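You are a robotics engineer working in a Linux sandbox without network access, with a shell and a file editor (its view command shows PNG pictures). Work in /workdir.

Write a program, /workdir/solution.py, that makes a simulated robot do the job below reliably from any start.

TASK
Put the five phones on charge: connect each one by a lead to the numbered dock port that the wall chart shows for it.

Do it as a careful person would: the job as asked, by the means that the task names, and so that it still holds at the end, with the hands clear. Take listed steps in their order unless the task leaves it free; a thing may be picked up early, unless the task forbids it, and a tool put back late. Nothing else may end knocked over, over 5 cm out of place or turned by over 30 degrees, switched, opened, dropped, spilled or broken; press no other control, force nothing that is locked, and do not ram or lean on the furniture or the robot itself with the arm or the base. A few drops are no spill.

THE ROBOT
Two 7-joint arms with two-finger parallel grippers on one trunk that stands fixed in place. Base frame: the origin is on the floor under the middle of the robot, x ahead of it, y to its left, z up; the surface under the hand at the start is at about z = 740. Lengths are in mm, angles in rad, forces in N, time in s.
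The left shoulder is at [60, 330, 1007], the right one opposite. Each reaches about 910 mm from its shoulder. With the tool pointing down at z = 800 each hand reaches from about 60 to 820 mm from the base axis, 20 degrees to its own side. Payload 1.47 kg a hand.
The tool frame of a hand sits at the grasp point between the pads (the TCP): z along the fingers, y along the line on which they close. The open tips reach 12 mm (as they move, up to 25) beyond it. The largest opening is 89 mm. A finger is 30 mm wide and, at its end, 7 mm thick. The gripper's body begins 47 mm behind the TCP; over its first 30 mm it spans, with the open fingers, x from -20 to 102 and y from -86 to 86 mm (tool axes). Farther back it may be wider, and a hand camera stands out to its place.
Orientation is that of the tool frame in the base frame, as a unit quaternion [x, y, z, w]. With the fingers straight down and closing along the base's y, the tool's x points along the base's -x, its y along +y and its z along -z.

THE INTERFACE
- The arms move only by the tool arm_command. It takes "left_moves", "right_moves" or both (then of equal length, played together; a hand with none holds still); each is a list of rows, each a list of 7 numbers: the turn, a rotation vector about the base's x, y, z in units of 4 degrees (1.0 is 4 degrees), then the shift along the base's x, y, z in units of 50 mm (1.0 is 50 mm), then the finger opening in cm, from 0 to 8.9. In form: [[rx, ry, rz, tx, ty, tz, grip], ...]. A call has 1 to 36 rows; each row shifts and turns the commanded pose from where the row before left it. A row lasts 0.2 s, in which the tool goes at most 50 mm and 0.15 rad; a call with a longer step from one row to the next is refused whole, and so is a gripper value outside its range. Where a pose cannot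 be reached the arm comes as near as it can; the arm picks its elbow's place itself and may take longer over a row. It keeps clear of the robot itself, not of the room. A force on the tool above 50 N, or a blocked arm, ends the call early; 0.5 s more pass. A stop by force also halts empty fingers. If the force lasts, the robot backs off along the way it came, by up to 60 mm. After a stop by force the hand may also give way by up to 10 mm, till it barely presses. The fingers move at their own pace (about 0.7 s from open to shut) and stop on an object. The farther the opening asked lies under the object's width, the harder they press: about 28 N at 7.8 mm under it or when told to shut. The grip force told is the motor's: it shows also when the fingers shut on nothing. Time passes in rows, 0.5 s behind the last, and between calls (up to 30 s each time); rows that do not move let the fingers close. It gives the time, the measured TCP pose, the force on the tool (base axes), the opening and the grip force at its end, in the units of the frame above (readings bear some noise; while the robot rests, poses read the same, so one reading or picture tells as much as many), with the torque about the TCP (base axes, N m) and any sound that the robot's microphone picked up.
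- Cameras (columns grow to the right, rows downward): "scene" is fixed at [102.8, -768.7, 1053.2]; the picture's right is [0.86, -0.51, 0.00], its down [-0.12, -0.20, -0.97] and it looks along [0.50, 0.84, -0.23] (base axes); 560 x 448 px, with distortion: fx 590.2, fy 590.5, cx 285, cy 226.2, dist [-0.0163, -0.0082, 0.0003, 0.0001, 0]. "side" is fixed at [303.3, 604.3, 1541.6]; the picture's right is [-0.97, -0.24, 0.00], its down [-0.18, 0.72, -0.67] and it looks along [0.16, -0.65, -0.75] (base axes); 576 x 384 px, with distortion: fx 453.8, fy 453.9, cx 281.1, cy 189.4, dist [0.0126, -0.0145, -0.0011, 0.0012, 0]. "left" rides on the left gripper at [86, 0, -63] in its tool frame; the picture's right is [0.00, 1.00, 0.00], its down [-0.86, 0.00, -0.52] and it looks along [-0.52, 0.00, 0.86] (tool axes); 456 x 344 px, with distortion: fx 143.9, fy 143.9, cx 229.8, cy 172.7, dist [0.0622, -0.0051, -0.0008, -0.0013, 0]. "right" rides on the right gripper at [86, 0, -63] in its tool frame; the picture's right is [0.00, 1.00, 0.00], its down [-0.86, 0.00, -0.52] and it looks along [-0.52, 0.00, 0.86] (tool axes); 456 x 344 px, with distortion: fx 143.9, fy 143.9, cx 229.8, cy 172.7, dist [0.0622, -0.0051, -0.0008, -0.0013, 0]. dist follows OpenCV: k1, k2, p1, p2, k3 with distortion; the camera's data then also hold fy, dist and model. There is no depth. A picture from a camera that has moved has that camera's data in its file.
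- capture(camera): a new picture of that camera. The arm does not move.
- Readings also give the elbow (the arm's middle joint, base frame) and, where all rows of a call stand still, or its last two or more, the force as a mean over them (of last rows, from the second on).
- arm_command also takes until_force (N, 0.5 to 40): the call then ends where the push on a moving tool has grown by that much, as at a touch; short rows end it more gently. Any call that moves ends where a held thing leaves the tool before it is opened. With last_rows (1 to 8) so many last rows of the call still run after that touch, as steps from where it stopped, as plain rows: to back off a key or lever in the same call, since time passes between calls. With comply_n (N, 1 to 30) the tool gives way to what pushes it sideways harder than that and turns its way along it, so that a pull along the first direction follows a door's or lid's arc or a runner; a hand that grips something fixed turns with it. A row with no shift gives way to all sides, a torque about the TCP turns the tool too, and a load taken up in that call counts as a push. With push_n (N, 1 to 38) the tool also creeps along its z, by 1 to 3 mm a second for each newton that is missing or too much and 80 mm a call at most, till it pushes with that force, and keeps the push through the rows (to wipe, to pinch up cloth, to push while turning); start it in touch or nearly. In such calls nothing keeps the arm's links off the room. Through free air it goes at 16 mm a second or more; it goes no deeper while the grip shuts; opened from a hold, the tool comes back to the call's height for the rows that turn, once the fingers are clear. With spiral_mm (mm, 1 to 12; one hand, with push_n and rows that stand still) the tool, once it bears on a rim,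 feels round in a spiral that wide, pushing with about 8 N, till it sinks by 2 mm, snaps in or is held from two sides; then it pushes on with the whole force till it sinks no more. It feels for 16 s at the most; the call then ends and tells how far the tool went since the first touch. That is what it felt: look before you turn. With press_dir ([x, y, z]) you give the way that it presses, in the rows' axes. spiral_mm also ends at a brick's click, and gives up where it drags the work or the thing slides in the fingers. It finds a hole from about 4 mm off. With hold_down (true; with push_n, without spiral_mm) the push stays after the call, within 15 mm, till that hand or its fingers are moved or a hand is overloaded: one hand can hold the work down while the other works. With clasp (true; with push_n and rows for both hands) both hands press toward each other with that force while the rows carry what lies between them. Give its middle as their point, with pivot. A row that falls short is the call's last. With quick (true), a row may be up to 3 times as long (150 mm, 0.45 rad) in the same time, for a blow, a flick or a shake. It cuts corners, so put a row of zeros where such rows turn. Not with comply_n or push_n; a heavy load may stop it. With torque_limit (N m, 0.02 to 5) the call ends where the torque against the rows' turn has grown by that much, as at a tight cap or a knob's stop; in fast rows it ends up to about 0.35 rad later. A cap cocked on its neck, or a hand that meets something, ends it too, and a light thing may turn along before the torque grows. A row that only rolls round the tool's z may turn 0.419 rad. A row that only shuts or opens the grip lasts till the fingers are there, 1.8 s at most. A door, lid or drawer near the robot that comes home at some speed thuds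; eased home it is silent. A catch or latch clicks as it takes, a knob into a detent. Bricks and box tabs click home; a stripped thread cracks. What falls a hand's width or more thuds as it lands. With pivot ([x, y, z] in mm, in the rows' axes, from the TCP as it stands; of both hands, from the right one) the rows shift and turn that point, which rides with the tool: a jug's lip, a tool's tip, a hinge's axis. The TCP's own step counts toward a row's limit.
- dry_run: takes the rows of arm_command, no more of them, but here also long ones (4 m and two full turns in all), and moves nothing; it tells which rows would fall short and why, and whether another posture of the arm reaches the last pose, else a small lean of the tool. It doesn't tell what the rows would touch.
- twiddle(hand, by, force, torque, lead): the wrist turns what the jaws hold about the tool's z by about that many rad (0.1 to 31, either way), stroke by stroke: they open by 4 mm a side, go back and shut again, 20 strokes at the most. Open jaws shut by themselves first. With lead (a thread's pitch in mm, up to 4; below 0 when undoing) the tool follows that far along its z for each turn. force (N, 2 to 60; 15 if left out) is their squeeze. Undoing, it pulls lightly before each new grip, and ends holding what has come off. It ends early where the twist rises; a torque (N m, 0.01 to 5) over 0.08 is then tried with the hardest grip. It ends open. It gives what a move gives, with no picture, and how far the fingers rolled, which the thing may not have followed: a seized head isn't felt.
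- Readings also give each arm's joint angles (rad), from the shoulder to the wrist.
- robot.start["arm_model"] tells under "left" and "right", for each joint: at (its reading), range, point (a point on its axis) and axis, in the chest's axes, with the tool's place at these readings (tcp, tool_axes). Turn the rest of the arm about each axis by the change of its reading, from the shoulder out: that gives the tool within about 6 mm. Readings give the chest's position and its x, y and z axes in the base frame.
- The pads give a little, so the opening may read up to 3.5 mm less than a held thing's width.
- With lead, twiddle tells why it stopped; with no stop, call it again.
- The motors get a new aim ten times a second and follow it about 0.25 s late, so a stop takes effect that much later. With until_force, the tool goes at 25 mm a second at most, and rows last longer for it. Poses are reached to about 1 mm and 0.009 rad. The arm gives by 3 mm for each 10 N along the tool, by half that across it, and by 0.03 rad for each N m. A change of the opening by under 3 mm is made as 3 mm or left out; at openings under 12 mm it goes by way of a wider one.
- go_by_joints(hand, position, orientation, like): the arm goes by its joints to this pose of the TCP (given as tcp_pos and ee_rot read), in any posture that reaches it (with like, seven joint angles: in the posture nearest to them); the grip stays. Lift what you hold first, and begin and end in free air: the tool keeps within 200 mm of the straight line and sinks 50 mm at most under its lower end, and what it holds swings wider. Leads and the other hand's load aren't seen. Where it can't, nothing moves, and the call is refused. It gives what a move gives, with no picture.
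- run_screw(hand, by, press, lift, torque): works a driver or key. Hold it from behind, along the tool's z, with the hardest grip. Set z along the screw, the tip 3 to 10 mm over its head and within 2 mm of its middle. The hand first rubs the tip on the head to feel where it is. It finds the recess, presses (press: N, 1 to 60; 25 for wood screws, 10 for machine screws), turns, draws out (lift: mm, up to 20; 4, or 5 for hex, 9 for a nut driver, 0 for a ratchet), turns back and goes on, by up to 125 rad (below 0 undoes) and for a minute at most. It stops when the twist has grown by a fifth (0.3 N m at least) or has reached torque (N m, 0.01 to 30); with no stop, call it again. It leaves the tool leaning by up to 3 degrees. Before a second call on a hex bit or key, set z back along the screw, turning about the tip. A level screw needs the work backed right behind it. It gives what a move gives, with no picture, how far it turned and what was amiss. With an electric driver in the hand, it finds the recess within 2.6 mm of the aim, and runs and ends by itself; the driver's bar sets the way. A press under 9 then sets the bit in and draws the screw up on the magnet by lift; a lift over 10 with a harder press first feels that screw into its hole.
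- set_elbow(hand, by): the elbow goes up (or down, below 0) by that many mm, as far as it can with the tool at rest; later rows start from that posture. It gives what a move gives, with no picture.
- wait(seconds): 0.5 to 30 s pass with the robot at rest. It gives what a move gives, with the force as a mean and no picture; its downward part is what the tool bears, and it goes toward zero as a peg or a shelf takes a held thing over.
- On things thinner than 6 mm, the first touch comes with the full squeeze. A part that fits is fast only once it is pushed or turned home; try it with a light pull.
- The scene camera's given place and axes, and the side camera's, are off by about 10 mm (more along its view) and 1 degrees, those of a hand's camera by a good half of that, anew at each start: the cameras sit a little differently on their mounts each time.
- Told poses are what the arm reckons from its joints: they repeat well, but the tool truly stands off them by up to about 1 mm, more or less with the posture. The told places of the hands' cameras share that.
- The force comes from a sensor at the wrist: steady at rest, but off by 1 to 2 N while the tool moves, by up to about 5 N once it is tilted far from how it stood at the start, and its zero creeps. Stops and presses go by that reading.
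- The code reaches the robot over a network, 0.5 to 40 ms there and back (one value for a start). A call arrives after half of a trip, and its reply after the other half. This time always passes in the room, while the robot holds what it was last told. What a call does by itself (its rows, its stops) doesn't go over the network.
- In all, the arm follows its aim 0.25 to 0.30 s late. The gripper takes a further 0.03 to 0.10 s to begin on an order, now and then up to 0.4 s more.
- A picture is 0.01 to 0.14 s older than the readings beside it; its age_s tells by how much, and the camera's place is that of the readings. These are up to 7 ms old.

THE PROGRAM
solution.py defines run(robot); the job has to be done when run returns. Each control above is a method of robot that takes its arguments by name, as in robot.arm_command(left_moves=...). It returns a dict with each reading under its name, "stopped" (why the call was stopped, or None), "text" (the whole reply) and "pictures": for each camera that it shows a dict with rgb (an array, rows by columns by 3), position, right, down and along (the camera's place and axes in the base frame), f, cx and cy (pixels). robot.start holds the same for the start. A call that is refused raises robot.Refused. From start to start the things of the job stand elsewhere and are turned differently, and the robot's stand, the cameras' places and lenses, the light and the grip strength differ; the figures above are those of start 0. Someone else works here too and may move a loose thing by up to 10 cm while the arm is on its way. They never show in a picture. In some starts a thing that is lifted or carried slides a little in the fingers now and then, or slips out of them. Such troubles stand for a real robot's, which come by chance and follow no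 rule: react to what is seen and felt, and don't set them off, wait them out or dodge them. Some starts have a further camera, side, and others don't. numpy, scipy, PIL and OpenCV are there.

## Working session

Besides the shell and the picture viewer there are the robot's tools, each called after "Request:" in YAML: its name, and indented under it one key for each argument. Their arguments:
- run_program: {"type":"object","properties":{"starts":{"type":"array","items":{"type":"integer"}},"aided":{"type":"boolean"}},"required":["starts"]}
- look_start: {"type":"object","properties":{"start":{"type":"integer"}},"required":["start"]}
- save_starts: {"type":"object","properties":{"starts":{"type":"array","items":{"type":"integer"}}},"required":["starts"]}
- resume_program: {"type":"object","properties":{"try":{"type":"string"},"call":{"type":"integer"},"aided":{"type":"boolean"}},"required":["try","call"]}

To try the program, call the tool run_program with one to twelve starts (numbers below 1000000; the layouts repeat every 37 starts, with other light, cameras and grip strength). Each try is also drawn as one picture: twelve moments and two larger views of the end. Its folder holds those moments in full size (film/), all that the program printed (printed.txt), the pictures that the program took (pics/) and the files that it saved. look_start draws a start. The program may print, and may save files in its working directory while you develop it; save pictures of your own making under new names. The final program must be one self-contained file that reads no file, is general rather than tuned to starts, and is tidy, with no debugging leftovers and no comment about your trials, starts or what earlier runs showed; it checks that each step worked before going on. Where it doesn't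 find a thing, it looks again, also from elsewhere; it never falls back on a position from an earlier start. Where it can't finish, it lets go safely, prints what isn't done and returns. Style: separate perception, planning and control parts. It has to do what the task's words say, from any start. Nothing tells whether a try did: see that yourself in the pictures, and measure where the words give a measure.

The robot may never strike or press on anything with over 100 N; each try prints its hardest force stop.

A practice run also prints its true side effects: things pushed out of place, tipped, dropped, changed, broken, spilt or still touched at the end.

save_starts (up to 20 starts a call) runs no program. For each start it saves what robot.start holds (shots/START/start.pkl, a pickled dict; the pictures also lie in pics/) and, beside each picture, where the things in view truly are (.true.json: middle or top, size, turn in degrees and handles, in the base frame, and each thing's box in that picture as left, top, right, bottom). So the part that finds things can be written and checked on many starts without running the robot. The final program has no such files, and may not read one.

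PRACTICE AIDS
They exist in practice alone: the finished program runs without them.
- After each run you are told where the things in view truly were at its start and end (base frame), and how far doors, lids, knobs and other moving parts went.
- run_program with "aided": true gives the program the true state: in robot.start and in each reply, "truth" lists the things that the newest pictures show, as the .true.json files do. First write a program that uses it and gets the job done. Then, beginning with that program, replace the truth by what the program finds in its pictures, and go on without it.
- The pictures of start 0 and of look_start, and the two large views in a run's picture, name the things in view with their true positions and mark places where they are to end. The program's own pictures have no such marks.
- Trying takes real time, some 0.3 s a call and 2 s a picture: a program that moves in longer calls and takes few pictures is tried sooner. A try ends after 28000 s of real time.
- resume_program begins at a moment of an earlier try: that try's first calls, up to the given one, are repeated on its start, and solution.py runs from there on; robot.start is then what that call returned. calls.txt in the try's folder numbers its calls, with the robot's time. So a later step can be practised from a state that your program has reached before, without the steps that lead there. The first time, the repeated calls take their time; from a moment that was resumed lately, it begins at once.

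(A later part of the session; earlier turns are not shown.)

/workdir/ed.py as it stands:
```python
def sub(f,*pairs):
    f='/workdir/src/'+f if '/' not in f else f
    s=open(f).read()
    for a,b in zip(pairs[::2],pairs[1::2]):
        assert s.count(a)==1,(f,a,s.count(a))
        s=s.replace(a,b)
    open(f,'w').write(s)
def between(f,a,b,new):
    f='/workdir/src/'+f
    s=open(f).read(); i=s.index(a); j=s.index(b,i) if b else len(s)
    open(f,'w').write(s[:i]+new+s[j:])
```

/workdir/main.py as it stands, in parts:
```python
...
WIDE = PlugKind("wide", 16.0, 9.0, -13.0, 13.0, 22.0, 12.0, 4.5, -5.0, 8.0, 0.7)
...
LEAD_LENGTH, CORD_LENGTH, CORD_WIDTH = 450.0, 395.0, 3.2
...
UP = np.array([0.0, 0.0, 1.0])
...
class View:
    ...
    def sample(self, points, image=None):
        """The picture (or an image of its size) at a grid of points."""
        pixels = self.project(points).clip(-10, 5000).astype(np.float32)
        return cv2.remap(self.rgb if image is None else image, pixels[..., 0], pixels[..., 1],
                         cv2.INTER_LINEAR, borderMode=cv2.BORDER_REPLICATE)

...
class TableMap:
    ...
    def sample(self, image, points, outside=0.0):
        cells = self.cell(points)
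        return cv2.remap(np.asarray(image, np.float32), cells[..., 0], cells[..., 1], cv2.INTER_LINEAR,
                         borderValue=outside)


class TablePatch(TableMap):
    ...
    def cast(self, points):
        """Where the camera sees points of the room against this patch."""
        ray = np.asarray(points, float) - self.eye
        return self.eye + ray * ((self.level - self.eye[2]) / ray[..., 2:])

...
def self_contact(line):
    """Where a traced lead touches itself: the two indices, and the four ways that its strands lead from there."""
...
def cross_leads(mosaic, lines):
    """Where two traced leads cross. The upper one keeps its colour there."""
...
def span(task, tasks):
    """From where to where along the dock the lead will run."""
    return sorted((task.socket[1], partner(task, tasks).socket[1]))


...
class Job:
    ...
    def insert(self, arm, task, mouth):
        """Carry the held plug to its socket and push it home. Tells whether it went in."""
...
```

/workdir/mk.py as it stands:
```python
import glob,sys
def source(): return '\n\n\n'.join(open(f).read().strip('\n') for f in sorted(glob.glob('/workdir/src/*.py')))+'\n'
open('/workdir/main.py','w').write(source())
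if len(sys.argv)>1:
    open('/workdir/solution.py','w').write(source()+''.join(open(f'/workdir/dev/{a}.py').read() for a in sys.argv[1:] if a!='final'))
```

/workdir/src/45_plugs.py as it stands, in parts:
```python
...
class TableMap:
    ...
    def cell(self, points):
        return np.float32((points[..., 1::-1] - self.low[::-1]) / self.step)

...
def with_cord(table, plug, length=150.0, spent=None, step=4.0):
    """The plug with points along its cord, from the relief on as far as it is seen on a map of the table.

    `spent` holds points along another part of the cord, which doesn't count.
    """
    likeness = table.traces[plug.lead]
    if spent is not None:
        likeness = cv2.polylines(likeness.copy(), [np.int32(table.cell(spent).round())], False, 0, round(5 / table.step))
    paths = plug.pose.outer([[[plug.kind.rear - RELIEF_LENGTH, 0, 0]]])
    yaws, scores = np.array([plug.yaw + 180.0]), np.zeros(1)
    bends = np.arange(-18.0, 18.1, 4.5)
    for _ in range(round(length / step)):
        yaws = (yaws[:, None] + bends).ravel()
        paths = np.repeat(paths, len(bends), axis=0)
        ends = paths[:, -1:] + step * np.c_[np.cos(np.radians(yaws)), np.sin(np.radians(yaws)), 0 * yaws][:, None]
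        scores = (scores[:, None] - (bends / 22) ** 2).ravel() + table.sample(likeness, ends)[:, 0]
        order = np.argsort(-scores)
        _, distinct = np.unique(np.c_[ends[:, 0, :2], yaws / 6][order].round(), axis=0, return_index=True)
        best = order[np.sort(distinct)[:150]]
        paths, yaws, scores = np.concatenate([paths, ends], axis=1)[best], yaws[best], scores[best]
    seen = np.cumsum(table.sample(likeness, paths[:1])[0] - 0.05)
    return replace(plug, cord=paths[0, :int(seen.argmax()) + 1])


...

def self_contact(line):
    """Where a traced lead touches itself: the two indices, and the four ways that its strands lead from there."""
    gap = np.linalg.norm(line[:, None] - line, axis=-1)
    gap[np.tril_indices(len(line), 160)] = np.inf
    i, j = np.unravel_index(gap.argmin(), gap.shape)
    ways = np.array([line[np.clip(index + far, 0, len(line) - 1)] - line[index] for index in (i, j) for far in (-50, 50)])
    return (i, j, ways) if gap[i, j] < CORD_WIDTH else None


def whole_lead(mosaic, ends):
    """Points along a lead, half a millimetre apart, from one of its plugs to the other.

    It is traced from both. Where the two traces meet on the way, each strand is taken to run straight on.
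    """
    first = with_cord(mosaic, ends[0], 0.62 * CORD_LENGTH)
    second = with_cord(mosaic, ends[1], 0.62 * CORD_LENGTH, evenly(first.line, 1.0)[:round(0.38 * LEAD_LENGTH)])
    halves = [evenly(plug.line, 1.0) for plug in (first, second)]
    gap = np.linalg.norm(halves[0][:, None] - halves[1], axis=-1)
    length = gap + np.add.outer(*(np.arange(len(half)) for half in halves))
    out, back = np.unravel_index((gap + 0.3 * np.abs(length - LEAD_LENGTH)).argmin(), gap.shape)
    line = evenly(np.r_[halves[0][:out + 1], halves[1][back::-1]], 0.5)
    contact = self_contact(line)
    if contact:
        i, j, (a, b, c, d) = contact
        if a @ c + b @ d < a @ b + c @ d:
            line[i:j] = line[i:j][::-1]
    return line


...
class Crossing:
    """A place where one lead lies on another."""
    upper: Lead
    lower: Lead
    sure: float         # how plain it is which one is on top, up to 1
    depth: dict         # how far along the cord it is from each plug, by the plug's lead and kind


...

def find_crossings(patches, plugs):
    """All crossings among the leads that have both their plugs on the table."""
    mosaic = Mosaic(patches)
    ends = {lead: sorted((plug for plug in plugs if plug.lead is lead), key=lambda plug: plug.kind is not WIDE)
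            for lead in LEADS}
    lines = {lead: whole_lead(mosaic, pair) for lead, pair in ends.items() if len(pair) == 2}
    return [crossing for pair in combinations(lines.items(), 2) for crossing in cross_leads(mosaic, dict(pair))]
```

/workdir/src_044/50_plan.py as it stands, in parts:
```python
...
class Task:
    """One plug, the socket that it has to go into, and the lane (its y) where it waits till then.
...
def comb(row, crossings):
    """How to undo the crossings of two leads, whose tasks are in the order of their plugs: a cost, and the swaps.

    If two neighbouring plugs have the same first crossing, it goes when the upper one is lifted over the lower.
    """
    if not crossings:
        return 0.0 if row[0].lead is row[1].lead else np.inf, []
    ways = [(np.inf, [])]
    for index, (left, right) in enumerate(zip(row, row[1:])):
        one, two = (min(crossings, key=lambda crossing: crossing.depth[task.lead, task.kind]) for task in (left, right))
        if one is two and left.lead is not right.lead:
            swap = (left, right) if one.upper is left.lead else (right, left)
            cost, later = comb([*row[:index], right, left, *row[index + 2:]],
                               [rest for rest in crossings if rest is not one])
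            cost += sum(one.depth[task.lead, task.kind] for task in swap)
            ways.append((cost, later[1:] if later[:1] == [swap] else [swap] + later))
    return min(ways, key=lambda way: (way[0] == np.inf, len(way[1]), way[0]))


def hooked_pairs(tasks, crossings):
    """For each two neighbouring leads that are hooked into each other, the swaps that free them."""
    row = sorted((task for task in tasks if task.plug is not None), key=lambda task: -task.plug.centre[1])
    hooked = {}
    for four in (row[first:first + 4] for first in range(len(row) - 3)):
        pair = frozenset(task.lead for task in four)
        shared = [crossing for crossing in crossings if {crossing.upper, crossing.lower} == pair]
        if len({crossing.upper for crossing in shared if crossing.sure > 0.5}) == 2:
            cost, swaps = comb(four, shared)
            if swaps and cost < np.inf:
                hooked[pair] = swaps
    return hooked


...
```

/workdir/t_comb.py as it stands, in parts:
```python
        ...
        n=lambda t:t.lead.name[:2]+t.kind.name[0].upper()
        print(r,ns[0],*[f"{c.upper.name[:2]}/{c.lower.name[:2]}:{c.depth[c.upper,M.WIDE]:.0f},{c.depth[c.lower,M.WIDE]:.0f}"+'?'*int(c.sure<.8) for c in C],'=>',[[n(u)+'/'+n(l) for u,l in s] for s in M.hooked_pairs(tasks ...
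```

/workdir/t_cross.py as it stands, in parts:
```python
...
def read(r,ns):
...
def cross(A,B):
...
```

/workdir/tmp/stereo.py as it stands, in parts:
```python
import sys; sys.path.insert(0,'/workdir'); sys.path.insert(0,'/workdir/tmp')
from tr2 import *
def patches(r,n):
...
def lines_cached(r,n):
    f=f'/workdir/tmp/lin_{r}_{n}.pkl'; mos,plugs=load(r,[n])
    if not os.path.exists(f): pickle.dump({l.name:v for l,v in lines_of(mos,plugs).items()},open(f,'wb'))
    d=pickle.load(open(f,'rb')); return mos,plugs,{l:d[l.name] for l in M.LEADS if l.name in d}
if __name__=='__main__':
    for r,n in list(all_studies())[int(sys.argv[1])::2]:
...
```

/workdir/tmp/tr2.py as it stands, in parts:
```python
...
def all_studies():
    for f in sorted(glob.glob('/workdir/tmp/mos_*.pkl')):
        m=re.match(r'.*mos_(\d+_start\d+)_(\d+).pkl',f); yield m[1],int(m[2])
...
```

```bash
cd /workdir && cat > tmp/stereo2.py <<'E'
import sys; sys.path.insert(0,'/workdir'); sys.path.insert(0,'/workdir/tmp')
from stereo import *
from itertools import combinations
def height(P,lead,line,index,span=(14,44),R=160):
    idx=np.clip(index+np.r_[-span[1]:-span[0]:3,span[0]:span[1]:3],2,len(line)-3)
    pts=line[idx]*[1,1,0]; t=line[idx+2]-line[idx-2]; n=np.cross(M.UP,t); n/=np.linalg.norm(n,axis=1,keepdims=True)
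    H=np.arange(-4,20.1,.5); O_=np.arange(-6,6.1,.5)
    G=pts+O_[:,None,None]*n+H[:,None,None,None]*M.UP
    use=[p for p in P if np.linalg.norm((p.eye-line[index])[:2])<R and p.sample(p.known,pts[None]).mean()>.9]
    if len(use)<2: return np.nan,len(use)
    S=sum(p.sample(p.traces[lead],p.cast(G).reshape(-1,len(pts),3),-1).mean(1) for p in use).reshape(len(H),len(O_))
    return H[S.max(1).argmax()],len(use)
if __name__=='__main__':
  res=[]
  for r,n in all_studies():
    mos,plugs,L=lines_cached(r,n); P=patches(r,n)
    for l,line in L.items():
        c=M.self_contact(line)
        if c: print('SELF',r,n,[[height(P,l,line,i,s,R) for i in c[:2]] for s in((14,44),(20,50)) for R in (160,220)])
    for pair in combinations(L.items(),2):
        for c in M.cross_leads(mos,dict(pair)):
            if c.sure<1: continue
            res.append([[height(P,l,L[l],int(c.depth[l,M.WIDE]*2),s,R)[0] for l in (c.upper,c.lower)] for s in((14,44),(20,50),(6,30)) for R in (160,220)])
  res=np.array(res); d=res[...,0]-res[...,1]
  for k in range(d.shape[1]):
    x=d[:,k]; ok=~np.isnan(x); print(k,len(x),ok.sum(),(x[ok]>0).mean().round(2),(x[ok]==0).mean().round(2),(x[ok]<0).mean().round(2),np.percentile(x[ok],[5,25,50,75,95]),np.nanmedian(res[:,k],0))
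E
time python tmp/stereo2.py
```

```text
SELF 027_start180 16 [[(np.float64(1.5), 4), (np.float64(6.5), 4)], [(np.float64(1.5), 4), (np.float64(6.5), 4)], [(np.float64(1.5), 4), (np.float64(6.5), 4)], [(np.float64(1.5), 4), (np.float64(6.5), 4)]]
SELF 027_start180 33 [[(np.float64(1.5), 4), (np.float64(6.5), 4)], [(np.float64(1.5), 4), (np.float64(6.5), 4)], [(np.float64(2.0), 4), (np.float64(6.0), 4)], [(np.float64(2.0), 4), (np.float64(6.0), 4)]]
SELF 042_start328 16 [[(np.float64(4.0), 4), (np.float64(8.5), 4)], [(np.float64(4.0), 4), (np.float64(8.5), 4)], [(np.float64(4.0), 4), (np.float64(8.5), 4)], [(np.float64(4.0), 4), (np.float64(8.5), 4)]]
SELF 042_start328 87 [[(np.float64(1.5), 3), (np.float64(6.0), 4)], [(np.float64(1.5), 3), (np.float64(6.0), 4)], [(np.float64(2.0), 3), (np.float64(4.0), 3)], [(np.float64(2.0), 3), (np.float64(4.0), 3)]]
SELF 044_start328 16 [[(np.float64(3.5), 4), (np.float64(8.5), 4)], [(np.float64(3.5), 4), (np.float64(8.5), 4)], [(np.float64(4.0), 4), (np.float64(8.0), 4)], [(np.float64(4.0), 4), (np.float64(8.0), 4)]]
SELF 044_start328 36 [[(np.float64(4.0), 4), (np.float64(8.0), 4)], [(np.float64(4.0), 4), (np.float64(8.0), 4)], [(np.float64(4.5), 4), (np.float64(8.0), 4)], [(np.float64(4.5), 4), (np.float64(8.0), 4)]]
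0 249 231 0.74 0.03 0.23 [-2.75  0.    2.    3.5   7.  ] [4.  1.5]
1 249 231 0.73 0.03 0.23 [-2.5  0.   2.   3.5  7. ] [3.5 1.5]
2 249 228 0.73 0.07 0.2 [-2.    0.    2.5   4.    7.32] [3.5 1.5]
3 249 229 0.73 0.07 0.21 [-2.3  0.   2.   4.   7.3] [3.5 1.5]
4 249 235 0.75 0.05 0.2 [-3.   0.5  2.   3.5  8. ] [4. 2.]
5 249 235 0.75 0.05 0.2 [-3.   0.5  2.   3.5  8. ] [4. 2.]
real	0m30.635s
user	0m29.761s
sys	0m0.927s
```

```bash
cd /workdir && cat > tmp/stereo3.py <<'E'
import sys; sys.path.insert(0,'/workdir'); sys.path.insert(0,'/workdir/tmp')
from stereo2 import *
res=[]
for r,n in all_studies():
    mos,plugs,L=lines_cached(r,n); P=patches(r,n)
    for pair in combinations(L.items(),2):
        for c in M.cross_leads(mos,dict(pair)):
            if c.sure<1: continue
            I=[int(c.depth[l,M.WIDE]*2) for l in (c.upper,c.lower)]
            h=[height(P,l,L[l],i,(14,44),160) for l,i in zip((c.upper,c.lower),I)]
            T=[L[l][min(i+30,len(L[l])-1)]-L[l][max(i-30,0)] for l,i in zip((c.upper,c.lower),I)]
            ang=[np.degrees(np.arctan2(abs(t[1]),abs(t[0]))) for t in T]; x=L[c.upper][I[0]][0]
            res.append((h[0][0]-h[1][0],max(ang),x,min(h[0][1],h[1][1])))
            if h[0][0]-h[1][0]<0 and max(ang)<50: print(r,n,c.upper.name,c.lower.name,h,np.round(ang),round(x))
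res=np.array(res); res=res[~np.isnan(res[:,0])]
for name,m in dict(steep=res[:,1]<50,flat=res[:,1]>=50,front=res[:,2]>-200,both=(res[:,1]<50)&(res[:,2]>-200),four=res[:,3]>=4).items():
    d=res[m,0]; print(name,len(d),(d>0).mean().round(2),(d<0).mean().round(2))
E
python tmp/stereo3.py
```

```text
027_start169 16 black white [(np.float64(0.5), 4), (np.float64(3.0), 4)] [18. 13.] -174
027_start184 36 black white [(np.float64(2.0), 2), (np.float64(2.5), 2)] [15. 29.] -247
027_start184 36 white black [(np.float64(4.5), 4), (np.float64(5.0), 4)] [20.  2.] -176
027_start187 16 white black [(np.float64(3.5), 2), (np.float64(6.5), 2)] [40. 46.] -260
027_start187 16 black white [(np.float64(1.0), 2), (np.float64(1.5), 2)] [13.  9.] -227
027_start187 34 black white [(np.float64(2.0), 3), (np.float64(3.0), 3)] [ 2. 16.] -190
027_start187 49 white black [(np.float64(5.0), 2), (np.float64(6.0), 2)] [34. 49.] -262
027_start187 49 pink purple [(np.float64(3.0), 4), (np.float64(3.5), 4)] [7. 7.] -183
027_start195 51 white black [(np.float64(-4.0), 2), (np.float64(-0.5), 2)] [ 8. 43.] -183
027_start213 16 black white [(np.float64(1.5), 4), (np.float64(3.0), 4)] [24. 27.] -197
027_start213 16 black white [(np.float64(1.5), 3), (np.float64(2.5), 3)] [19. 32.] -128
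027_start213 38 black white [(np.float64(2.5), 4), (np.float64(3.0), 4)] [ 1. 32.] -186
027_start213 38 black white [(np.float64(2.5), 3), (np.float64(3.0), 3)] [ 9. 39.] -136
027_start213 38 pink grey [(np.float64(5.0), 4), (np.float64(6.0), 4)] [28.  8.] -194
027_start213 76 grey pink [(np.float64(1.0), 3), (np.float64(2.5), 3)] [17. 19.] -200
028_start222 16 white black [(np.float64(0.0), 2), (np.float64(0.5), 2)] [ 6. 31.] -187
028_start227 36 black white [(np.float64(1.0), 2), (np.float64(2.5), 2)] [16. 43.] -254
028_start235 34 grey pink [(np.float64(-2.5), 2), (np.float64(2.5), 2)] [23. 48.] -256
029_start238 16 black white [(np.float64(-3.5), 2), (np.float64(4.5), 2)] [29. 11.] -209
029_start238 35 black white [(np.float64(-2.5), 2), (np.float64(6.0), 2)] [ 4. 17.] -197
029_start249 16 black white [(np.float64(3.0), 4), (np.float64(4.5), 4)] [27. 35.] -178
029_start249 42 black white [(np.float64(2.5), 4), (np.float64(3.0), 4)] [14. 30.] -184
042_start322 16 purple black [(np.float64(8.0), 3), (np.float64(9.0), 3)] [19. 12.] -143
042_start324 16 black white [(np.float64(-1.5), 2), (np.float64(3.5), 2)] [23. 33.] -207
042_start324 16 black white [(np.float64(-2.0), 4), (np.float64(2.0), 4)] [23. 26.] -197
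042_start324 16 black white [(np.float64(0.0), 3), (np.float64(1.0), 3)] [22. 32.] -127
042_start324 36 black white [(np.float64(-4.0), 2), (np.float64(3.0), 2)] [15. 37.] -195
042_start324 36 black white [(np.float64(2.0), 4), (np.float64(2.5), 4)] [11. 29.] -188
042_start324 36 grey pink [(np.float64(-0.5), 2), (np.float64(1.5), 2)] [10. 48.] -240
042_start324 63 grey pink [(np.float64(-0.5), 2), (np.float64(1.5), 2)] [11. 46.] -240
044_start309 32 grey pink [(np.float64(1.5), 2), (np.float64(3.5), 2)] [22. 43.] -255
044_start322 16 purple black [(np.float64(8.5), 3), (np.float64(9.5), 3)] [19. 12.] -143
044_start322 34 grey pink [(np.float64(-1.5), 2), (np.float64(1.0), 2)] [20. 25.] -251
044_start332 34 black white [(np.float64(1.5), 2), (np.float64(2.5), 2)] [20. 27.] -239
044_start359 16 purple black [(np.float64(7.5), 3), (np.float64(8.5), 3)] [18. 12.] -143
044_start360 16 black white [(np.float64(2.0), 4), (np.float64(4.0), 4)] [23. 32.] -185
044_start360 42 black white [(np.float64(1.5), 4), (np.float64(2.0), 4)] [13. 33.] -191
steep 162 0.72 0.23
flat 69 0.77 0.23
front 92 0.72 0.26
both 84 0.69 0.29
four 73 0.78 0.16
```

```bash
cd /workdir && cat > e1.py <<'E'
from ed import *
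between('45_plugs.py','def self_contact(','def whole_lead(','''def self_contact(line):
    """Where a traced lead touches itself: the two indices, and the four ways that it runs from there. Or None."""
    gap = np.linalg.norm(line[:, None] - line, axis=-1)
    gap[np.tril_indices(len(line), 160)] = np.inf
    i, j = np.unravel_index(gap.argmin(), gap.shape)
    ways = line[np.clip([i - 50, i + 50, j - 50, j + 50], 0, len(line) - 1)] - line[[i, i, j, j]]
    return (i, j, ways) if gap[i, j] < CORD_WIDTH else None


''')
sub('45_plugs.py','''    """A place where one lead lies on another."""
    upper: Lead
    lower: Lead
    sure: float         # how plain it is which one is on top, up to 1
    depth: dict         # how far along the cord it is from each plug, by the plug's lead and kind
''','''    """A place where one lead lies on another, or on itself."""
    upper: Lead
    lower: Lead
    sure: float             # how plain it is which one is on top, up to 1
    depth: dict             # how far along the cord it is from each plug, by the plug's lead and kind
    top: PlugKind = None    # where a lead lies on itself, the plug of the upper strand
''','''def find_crossings(patches, plugs):''','''def strand_height(patches, lead, line, index):
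    """How high a traced cord lies to either side of a point: the height at which the patches agree on it."""
    near = np.clip(index + np.r_[-44:-14:3, 15:45:3], 2, len(line) - 3)
    across = np.cross(UP, line[near + 2] - line[near - 2]) / 2
    heights, offsets = np.arange(-4, 20, 0.5), np.arange(-6, 6.1, 0.5)
    points = line[near] + offsets[:, None, None] * across + heights[:, None, None, None] * UP
    agreement = sum(patch.sample(patch.traces[lead], patch.cast(points).reshape(len(heights), -1, 3))
                    for patch in patches)
    return heights[agreement.reshape(points.shape[:3]).sum(axis=2).max(axis=1).argmax()]


def cross_itself(patches, lead, line):
    """Where a traced lead crosses itself, if it does. Only their heights tell the two strands apart."""
    contact = self_contact(line)
    if contact is None:
        return []
    i, j, (a, b, c, d) = contact
    if np.cross(b - a, c) @ np.cross(b - a, d) > 0:
        return []
    over = strand_height(patches, lead, line, i) - strand_height(patches, lead, line, j)
    depth = {(lead, WIDE): i / 2, (lead, lead.phone_plug): (len(line) - j) / 2}
    return [Crossing(lead, lead, min(abs(over) / CORD_WIDTH, 1.0), depth, WIDE if over > 0 else lead.phone_plug)]


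def find_crossings(patches, plugs):''','''    return [crossing for pair in combinations(lines.items(), 2) for crossing in cross_leads(mosaic, dict(pair))]''',
'''    return ([crossing for pair in combinations(lines.items(), 2) for crossing in cross_leads(mosaic, dict(pair))]
            + [crossing for lead, line in lines.items() for crossing in cross_itself(patches, lead, line)])''',
'''        likeness = cv2.polylines(likeness.copy(), [np.int32(table.cell(spent).round())], False, 0, round(5 / table.step))
''','''        likeness = likeness.copy()
        cv2.polylines(likeness, [np.int32(table.cell(spent).round())], False, 0, round(5 / table.step))
''')
sub('50_plan.py','''    if not crossings:
        return 0.0 if row[0].lead is row[1].lead else np.inf, []
''','''    def first(task):
        return min(crossings, key=lambda crossing: crossing.depth.get((task.lead, task.kind), np.inf))

    if all(crossing.top for crossing in crossings):
        return 0.0 if row[0].lead is row[1].lead else np.inf, []
''','''        one, two = (min(crossings, key=lambda crossing: crossing.depth[task.lead, task.kind]) for task in (left, right))
        if one is two and left.lead is not right.lead:
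            swap = (left, right) if one.upper is left.lead else (right, left)
''','''        one = first(left)
        if one is first(right) and {left.lead, right.lead} == {one.upper, one.lower}:
            swap = (left, right) if one.upper is left.lead and one.top is not right.kind else (right, left)
''','''        shared = [crossing for crossing in crossings if {crossing.upper, crossing.lower} == pair]
        if len({crossing.upper for crossing in shared if crossing.sure > 0.5}) == 2:
''','''        shared = [crossing for crossing in crossings if {crossing.upper, crossing.lower} <= pair]
        uppers = {crossing.upper for crossing in shared if crossing.sure > 0.5 and not crossing.top}
        if len(pair) == 2 and uppers == pair:
''')
E
python e1.py && python mk.py && cat > tmp/comb2.py <<'E'
import sys; sys.path.insert(0,'/workdir'); sys.path.insert(0,'/workdir/tmp')
from stereo import *
from itertools import combinations
n_=lambda t:t.lead.name[:2]+t.kind.name[0].upper()
O.WIDE,O.LEADS=M.WIDE,M.LEADS
for r,n in all_studies():
    mos,plugs,L=lines_cached(r,n); P=patches(r,n)
    C=[c for pair in combinations(L.items(),2) for c in M.cross_leads(mos,dict(pair))]; S=[c for l,line in L.items() for c in M.cross_itself(P,l,line)]
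    tasks=[M.Task(p.lead,p.kind,None,'',0,plug=p) for p in plugs]
    f=lambda H:[[n_(u)+'/'+n_(l) for u,l in s] for s in H.values()]
    a,b=f(O.hooked_pairs(tasks,C)),f(M.hooked_pairs(tasks,C+S))
    if a!=b or S: print(r,n,*[f"{c.upper.name[:2]}/{c.lower.name[:2]}:{c.depth[c.upper,M.WIDE]:.0f},{c.depth[c.lower,M.WIDE]:.0f}"+(c.top.name if c.top else '')+f'({c.sure:.1f})' for c in C+S],a,'=>',b)
E
python tmp/comb2.py
```

```text
027_start180 16 pi/pu:290,129(1.0) pu/pi:182,193(1.0) pi/pu:364,342(1.0) pi/pu:86,350(0.4) pu/gr:238,241(0.5) pu/gr:295,179(0.5) pi/pi:98,98slim(1.0) [] => [['piW/puS', 'piS/puS', 'piS/piW', 'piS/puW', 'puW/piW']]
027_start180 33 pi/pu:260,176(1.0) pu/pi:230,198(1.0) pi/pu:146,288(1.0) pi/pu:326,321(1.0) pi/pi:98,98slim(1.0) [] => [['piS/piW', 'piS/puS', 'piS/puW', 'piW/puS', 'puW/piW']]
042_start328 16 pi/pu:289,128(1.0) pu/pi:181,192(1.0) pi/pu:363,342(1.0) pi/pu:85,350(1.0) gr/pu:240,240(1.0) pu/gr:295,178(0.8) pi/pi:98,98slim(1.0) [] => [['piW/puS', 'piS/puS', 'piS/piW', 'piS/puW', 'puW/piW']]
042_start328 87 wh/bl:197,253(0.9) bl/wh:234,216(1.0) wh/pu:134,381(1.0) wh/pu:187,94(1.0) wh/pu:254,146(1.0) wh/pu:310,316(1.0) wh/pi:58,432(1.0) wh/pi:106,46(1.0) wh/pi:287,313(1.0) wh/pi:312,116(1.0) pi/pu:272,172(1.0) pu/pi:226,194(1.0) pi/pu:123,308(1.0) pi/pu:342,329(1.0) pi/pi:96,96slim(1.0) [] => [['piS/piW', 'piS/puS', 'piS/puW', 'piW/puS', 'puW/piW']]
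044_start328 16 pi/pu:288,128(1.0) pu/pi:181,194(1.0) pi/pu:364,342(1.0) pi/pu:84,350(1.0) pu/gr:236,242(1.0) gr/pu:178,293(0.1) pi/pi:98,98slim(1.0) [] => [['piW/puS', 'piS/puS', 'piS/piW', 'piS/puW', 'puW/piW']]
044_start328 36 pi/pu:257,180(1.0) pu/pi:232,197(1.0) pi/pu:146,288(1.0) pi/pu:322,318(1.0) pi/pi:102,102slim(1.0) [] => [['piS/piW', 'piS/puS', 'piS/puW', 'piW/puS', 'puW/piW']]
```

```bash
cd /workdir && python mk.py dbg wrap && python -c "import ast;ast.parse(open('solution.py').read())"
```

```text
(no output)
```

Request:
run_program:
  starts: [328,365,402,439]
  aided: true

```text
start 328: the program ran to its end; ended at 3071 s after 1660 calls; force stops 0; side effects: none; picture: runs/045_start328/film.png
truly, at the start (base frame, mm): white charging lead middle [384.0, 377.0, 742.0]; wide white plug middle [505.0, 393.0, 744.0], turned -107.0 degrees; slim white plug middle [489.0, 342.0, 744.0], turned -107.0 degrees; black charging lead middle [374.0, 276.0, 742.0]; wide black plug middle [482.0, 230.0, 744.0], turned -126.0 degrees; slim black plug middle [450.0, 187.0, 744.0], turned -126.0 degrees; purple charging lead middle [352.0, 54.0, 743.0]; wide purple plug middle [438.0, 122.0, 744.0], turned -74.0 degrees; slim purple plug middle [476.0, 77.0, 744.0], turned -68.0 degrees; pink charging lead middle [356.0, 52.0, 745.0]; wide pink plug middle [468.0, 40.0, 744.0], turned 87.0 degrees; slim pink plug middle [454.0, -4.0, 744.0], turned 58.0 degrees; grey charging lead middle [367.0, -37.0, 743.0]; wide grey plug middle [474.0, -86.0, 744.0], turned -127.0 degrees; round grey plug middle [444.0, -132.0, 744.0], turned -127.0 degrees; yellow cased phone middle [610.0, -67.0, 789.0], turned -90.0 degrees
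truly, at the end (base frame, mm): white charging lead middle [458.0, 277.0, 774.0]; wide white plug middle [534.0, 193.0, 760.0], turned -89.0 degrees; slim white plug middle [537.0, 350.0, 789.0], turned -92.0 degrees; black charging lead middle [456.0, 127.0, 768.0]; wide black plug middle [533.0, -14.0, 760.0], turned -94.0 degrees; slim black plug middle [536.0, 242.0, 788.0], turned -80.0 degrees; purple charging lead middle [443.0, -20.0, 757.0]; wide purple plug middle [534.0, -118.0, 760.0], turned -92.0 degrees; slim purple plug middle [538.0, 38.0, 788.0], turned -90.0 degrees; pink charging lead middle [409.0, 139.0, 767.0]; wide pink plug middle [430.0, 226.0, 750.0], turned 141.0 degrees; slim pink plug middle [537.0, 142.0, 789.0], turned 86.0 degrees; grey charging lead middle [435.0, -11.0, 754.0]; wide grey plug middle [534.0, 89.0, 760.0], turned -90.0 degrees; round grey plug middle [541.0, -67.0, 789.0], turned -90.0 degrees; dust brush middle [312.0, 530.0, 784.0], turned -90.0 degrees

start 365: the program ran to its end; ended at 1670 s after 824 calls; force stops 0; side effects: none; picture: runs/045_start365/film.png
truly, at the start (base frame, mm): white charging lead middle [384.0, 377.0, 742.0]; wide white plug middle [505.0, 393.0, 744.0], turned -107.0 degrees; slim white plug middle [489.0, 342.0, 744.0], turned -107.0 degrees; black charging lead middle [374.0, 276.0, 742.0]; wide black plug middle [482.0, 230.0, 744.0], turned -126.0 degrees; slim black plug middle [450.0, 187.0, 744.0], turned -126.0 degrees; purple charging lead middle [352.0, 54.0, 743.0]; wide purple plug middle [438.0, 122.0, 744.0], turned -74.0 degrees; slim purple plug middle [476.0, 77.0, 744.0], turned -68.0 degrees; pink charging lead middle [356.0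, 52.0, 745.0]; wide pink plug middle [468.0, 40.0, 744.0], turned 87.0 degrees; slim pink plug middle [454.0, -4.0, 744.0], turned 58.0 degrees; grey charging lead middle [367.0, -37.0, 743.0]; wide grey plug middle [474.0, -86.0, 744.0], turned -127.0 degrees; round grey plug middle [444.0, -132.0, 744.0], turned -127.0 degrees; screen spray middle [312.0, 417.0, 793.0], turned -90.0 degrees
truly, at the end (base frame, mm): white charging lead middle [445.0, 276.0, 761.0]; wide white plug middle [534.0, 193.0, 760.0], turned -90.0 degrees; slim white plug middle [538.0, 349.0, 789.0], turned -89.0 degrees; black charging lead middle [463.0, 117.0, 763.0]; wide black plug middle [534.0, -15.0, 760.0], turned -90.0 degrees; slim black plug middle [538.0, 245.0, 789.0], turned -89.0 degrees; purple charging lead middle [443.0, -20.0, 758.0]; wide purple plug middle [534.0, -118.0, 760.0], turned -91.0 degrees; slim purple plug middle [538.0, 37.0, 789.0], turned -90.0 degrees; pink charging lead middle [443.0, 217.0, 760.0]; wide pink plug middle [534.0, 297.0, 760.0], turned 91.0 degrees; slim pink plug middle [538.0, 141.0, 789.0], turned 89.0 degrees; grey charging lead middle [434.0, -11.0, 754.0]; wide grey plug middle [534.0, 89.0, 760.0], turned -89.0 degrees; round grey plug middle [542.0, -67.0, 789.0], turned -90.0 degrees; dust brush middle [312.0, 530.0, 784.0], turned -90.0 degrees

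start 402: the program ran to its end; ended at 1760 s after 866 calls; force stops 0; side effects: none; picture: runs/045_start402/film.png
truly, at the start (base frame, mm): white charging lead middle [384.0, 377.0, 742.0]; wide white plug middle [505.0, 393.0, 744.0], turned -107.0 degrees; slim white plug middle [489.0, 342.0, 744.0], turned -107.0 degrees; black charging lead middle [374.0, 276.0, 742.0]; wide black plug middle [482.0, 230.0, 744.0], turned -126.0 degrees; slim black plug middle [450.0, 187.0, 744.0], turned -126.0 degrees; purple charging lead middle [352.0, 54.0, 743.0]; wide purple plug middle [438.0, 122.0, 744.0], turned -74.0 degrees; slim purple plug middle [476.0, 77.0, 744.0], turned -68.0 degrees; pink charging lead middle [356.0, 52.0, 745.0]; wide pink plug middle [468.0, 40.0, 744.0], turned 87.0 degrees; slim pink plug middle [454.0, -4.0, 744.0], turned 58.0 degrees; grey charging lead middle [367.0, -37.0, 743.0]; wide grey plug middle [474.0, -86.0, 744.0], turned -127.0 degrees; round grey plug middle [444.0, -132.0, 744.0], turned -127.0 degrees; screen spray middle [312.0, 417.0, 793.0], turned -90.0 degrees
truly, at the end (base frame, mm): white charging lead middle [445.0, 277.0, 761.0]; wide white plug middle [534.0, 193.0, 760.0], turned -90.0 degrees; slim white plug middle [538.0, 349.0, 789.0], turned -89.0 degrees; black charging lead middle [451.0, 130.0, 764.0]; wide black plug middle [534.0, -15.0, 760.0], turned -90.0 degrees; slim black plug middle [538.0, 245.0, 788.0], turned -90.0 degrees; purple charging lead middle [443.0, -20.0, 757.0]; wide purple plug middle [534.0, -118.0, 760.0], turned -92.0 degrees; slim purple plug middle [538.0, 37.0, 789.0], turned -90.0 degrees; pink charging lead middle [445.0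, 209.0, 758.0]; wide pink plug middle [534.0, 297.0, 760.0], turned 91.0 degrees; slim pink plug middle [538.0, 141.0, 789.0], turned 90.0 degrees; grey charging lead middle [435.0, -12.0, 753.0]; wide grey plug middle [534.0, 89.0, 760.0], turned -89.0 degrees; round grey plug middle [541.0, -67.0, 789.0], turned -90.0 degrees; dust brush middle [312.0, 530.0, 784.0], turned -90.0 degrees

start 439: the program ran to its end; ended at 2038 s after 1056 calls; force stops 1, the hardest at 54 N; side effects: none; picture: runs/045_start439/film.png
truly, at the start (base frame, mm): white charging lead middle [384.0, 376.0, 742.0]; wide white plug middle [505.0, 393.0, 744.0], turned -107.0 degrees; slim white plug middle [489.0, 341.0, 744.0], turned -107.0 degrees; black charging lead middle [374.0, 276.0, 742.0]; wide black plug middle [482.0, 230.0, 744.0], turned -127.0 degrees; slim black plug middle [450.0, 186.0, 744.0], turned -127.0 degrees; purple charging lead middle [352.0, 54.0, 743.0]; wide purple plug middle [438.0, 121.0, 744.0], turned -74.0 degrees; slim purple plug middle [476.0, 77.0, 744.0], turned -68.0 degrees; pink charging lead middle [356.0, 52.0, 745.0]; wide pink plug middle [468.0, 40.0, 744.0], turned 87.0 degrees; slim pink plug middle [454.0, -4.0, 744.0], turned 58.0 degrees; grey charging lead middle [367.0, -37.0, 743.0]; wide grey plug middle [474.0, -86.0, 744.0], turned -127.0 degrees; round grey plug middle [444.0, -132.0, 744.0], turned -127.0 degrees; blue cased phone middle [632.0, 349.0, 789.0], turned -90.0 degrees
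truly, at the end (base frame, mm): white charging lead middle [365.0, 381.0, 742.0]; wide white plug middle [477.0, 417.0, 744.0], turned -95.0 degrees; slim white plug middle [477.0, 366.0, 744.0], turned -101.0 degrees; black charging lead middle [400.0, 254.0, 750.0]; wide black plug middle [436.0, 359.0, 744.0], turned -78.0 degrees; slim black plug middle [537.0, 247.0, 789.0], turned -96.0 degrees; purple charging lead middle [443.0, -20.0, 758.0]; wide purple plug middle [534.0, -119.0, 760.0], turned -91.0 degrees; slim purple plug middle [538.0, 37.0, 789.0], turned -90.0 degrees; pink charging lead middle [424.0, 166.0, 755.0]; wide pink plug middle [524.0, 182.0, 744.0], turned 103.0 degrees; slim pink plug middle [538.0, 141.0, 789.0], turned 89.0 degrees; grey charging lead middle [434.0, -11.0, 754.0]; wide grey plug middle [534.0, 89.0, 760.0], turned -90.0 degrees; round grey plug middle [541.0, -67.0, 789.0], turned -90.0 degrees; dust brush middle [312.0, 530.0, 784.0], turned -90.0 degrees
```

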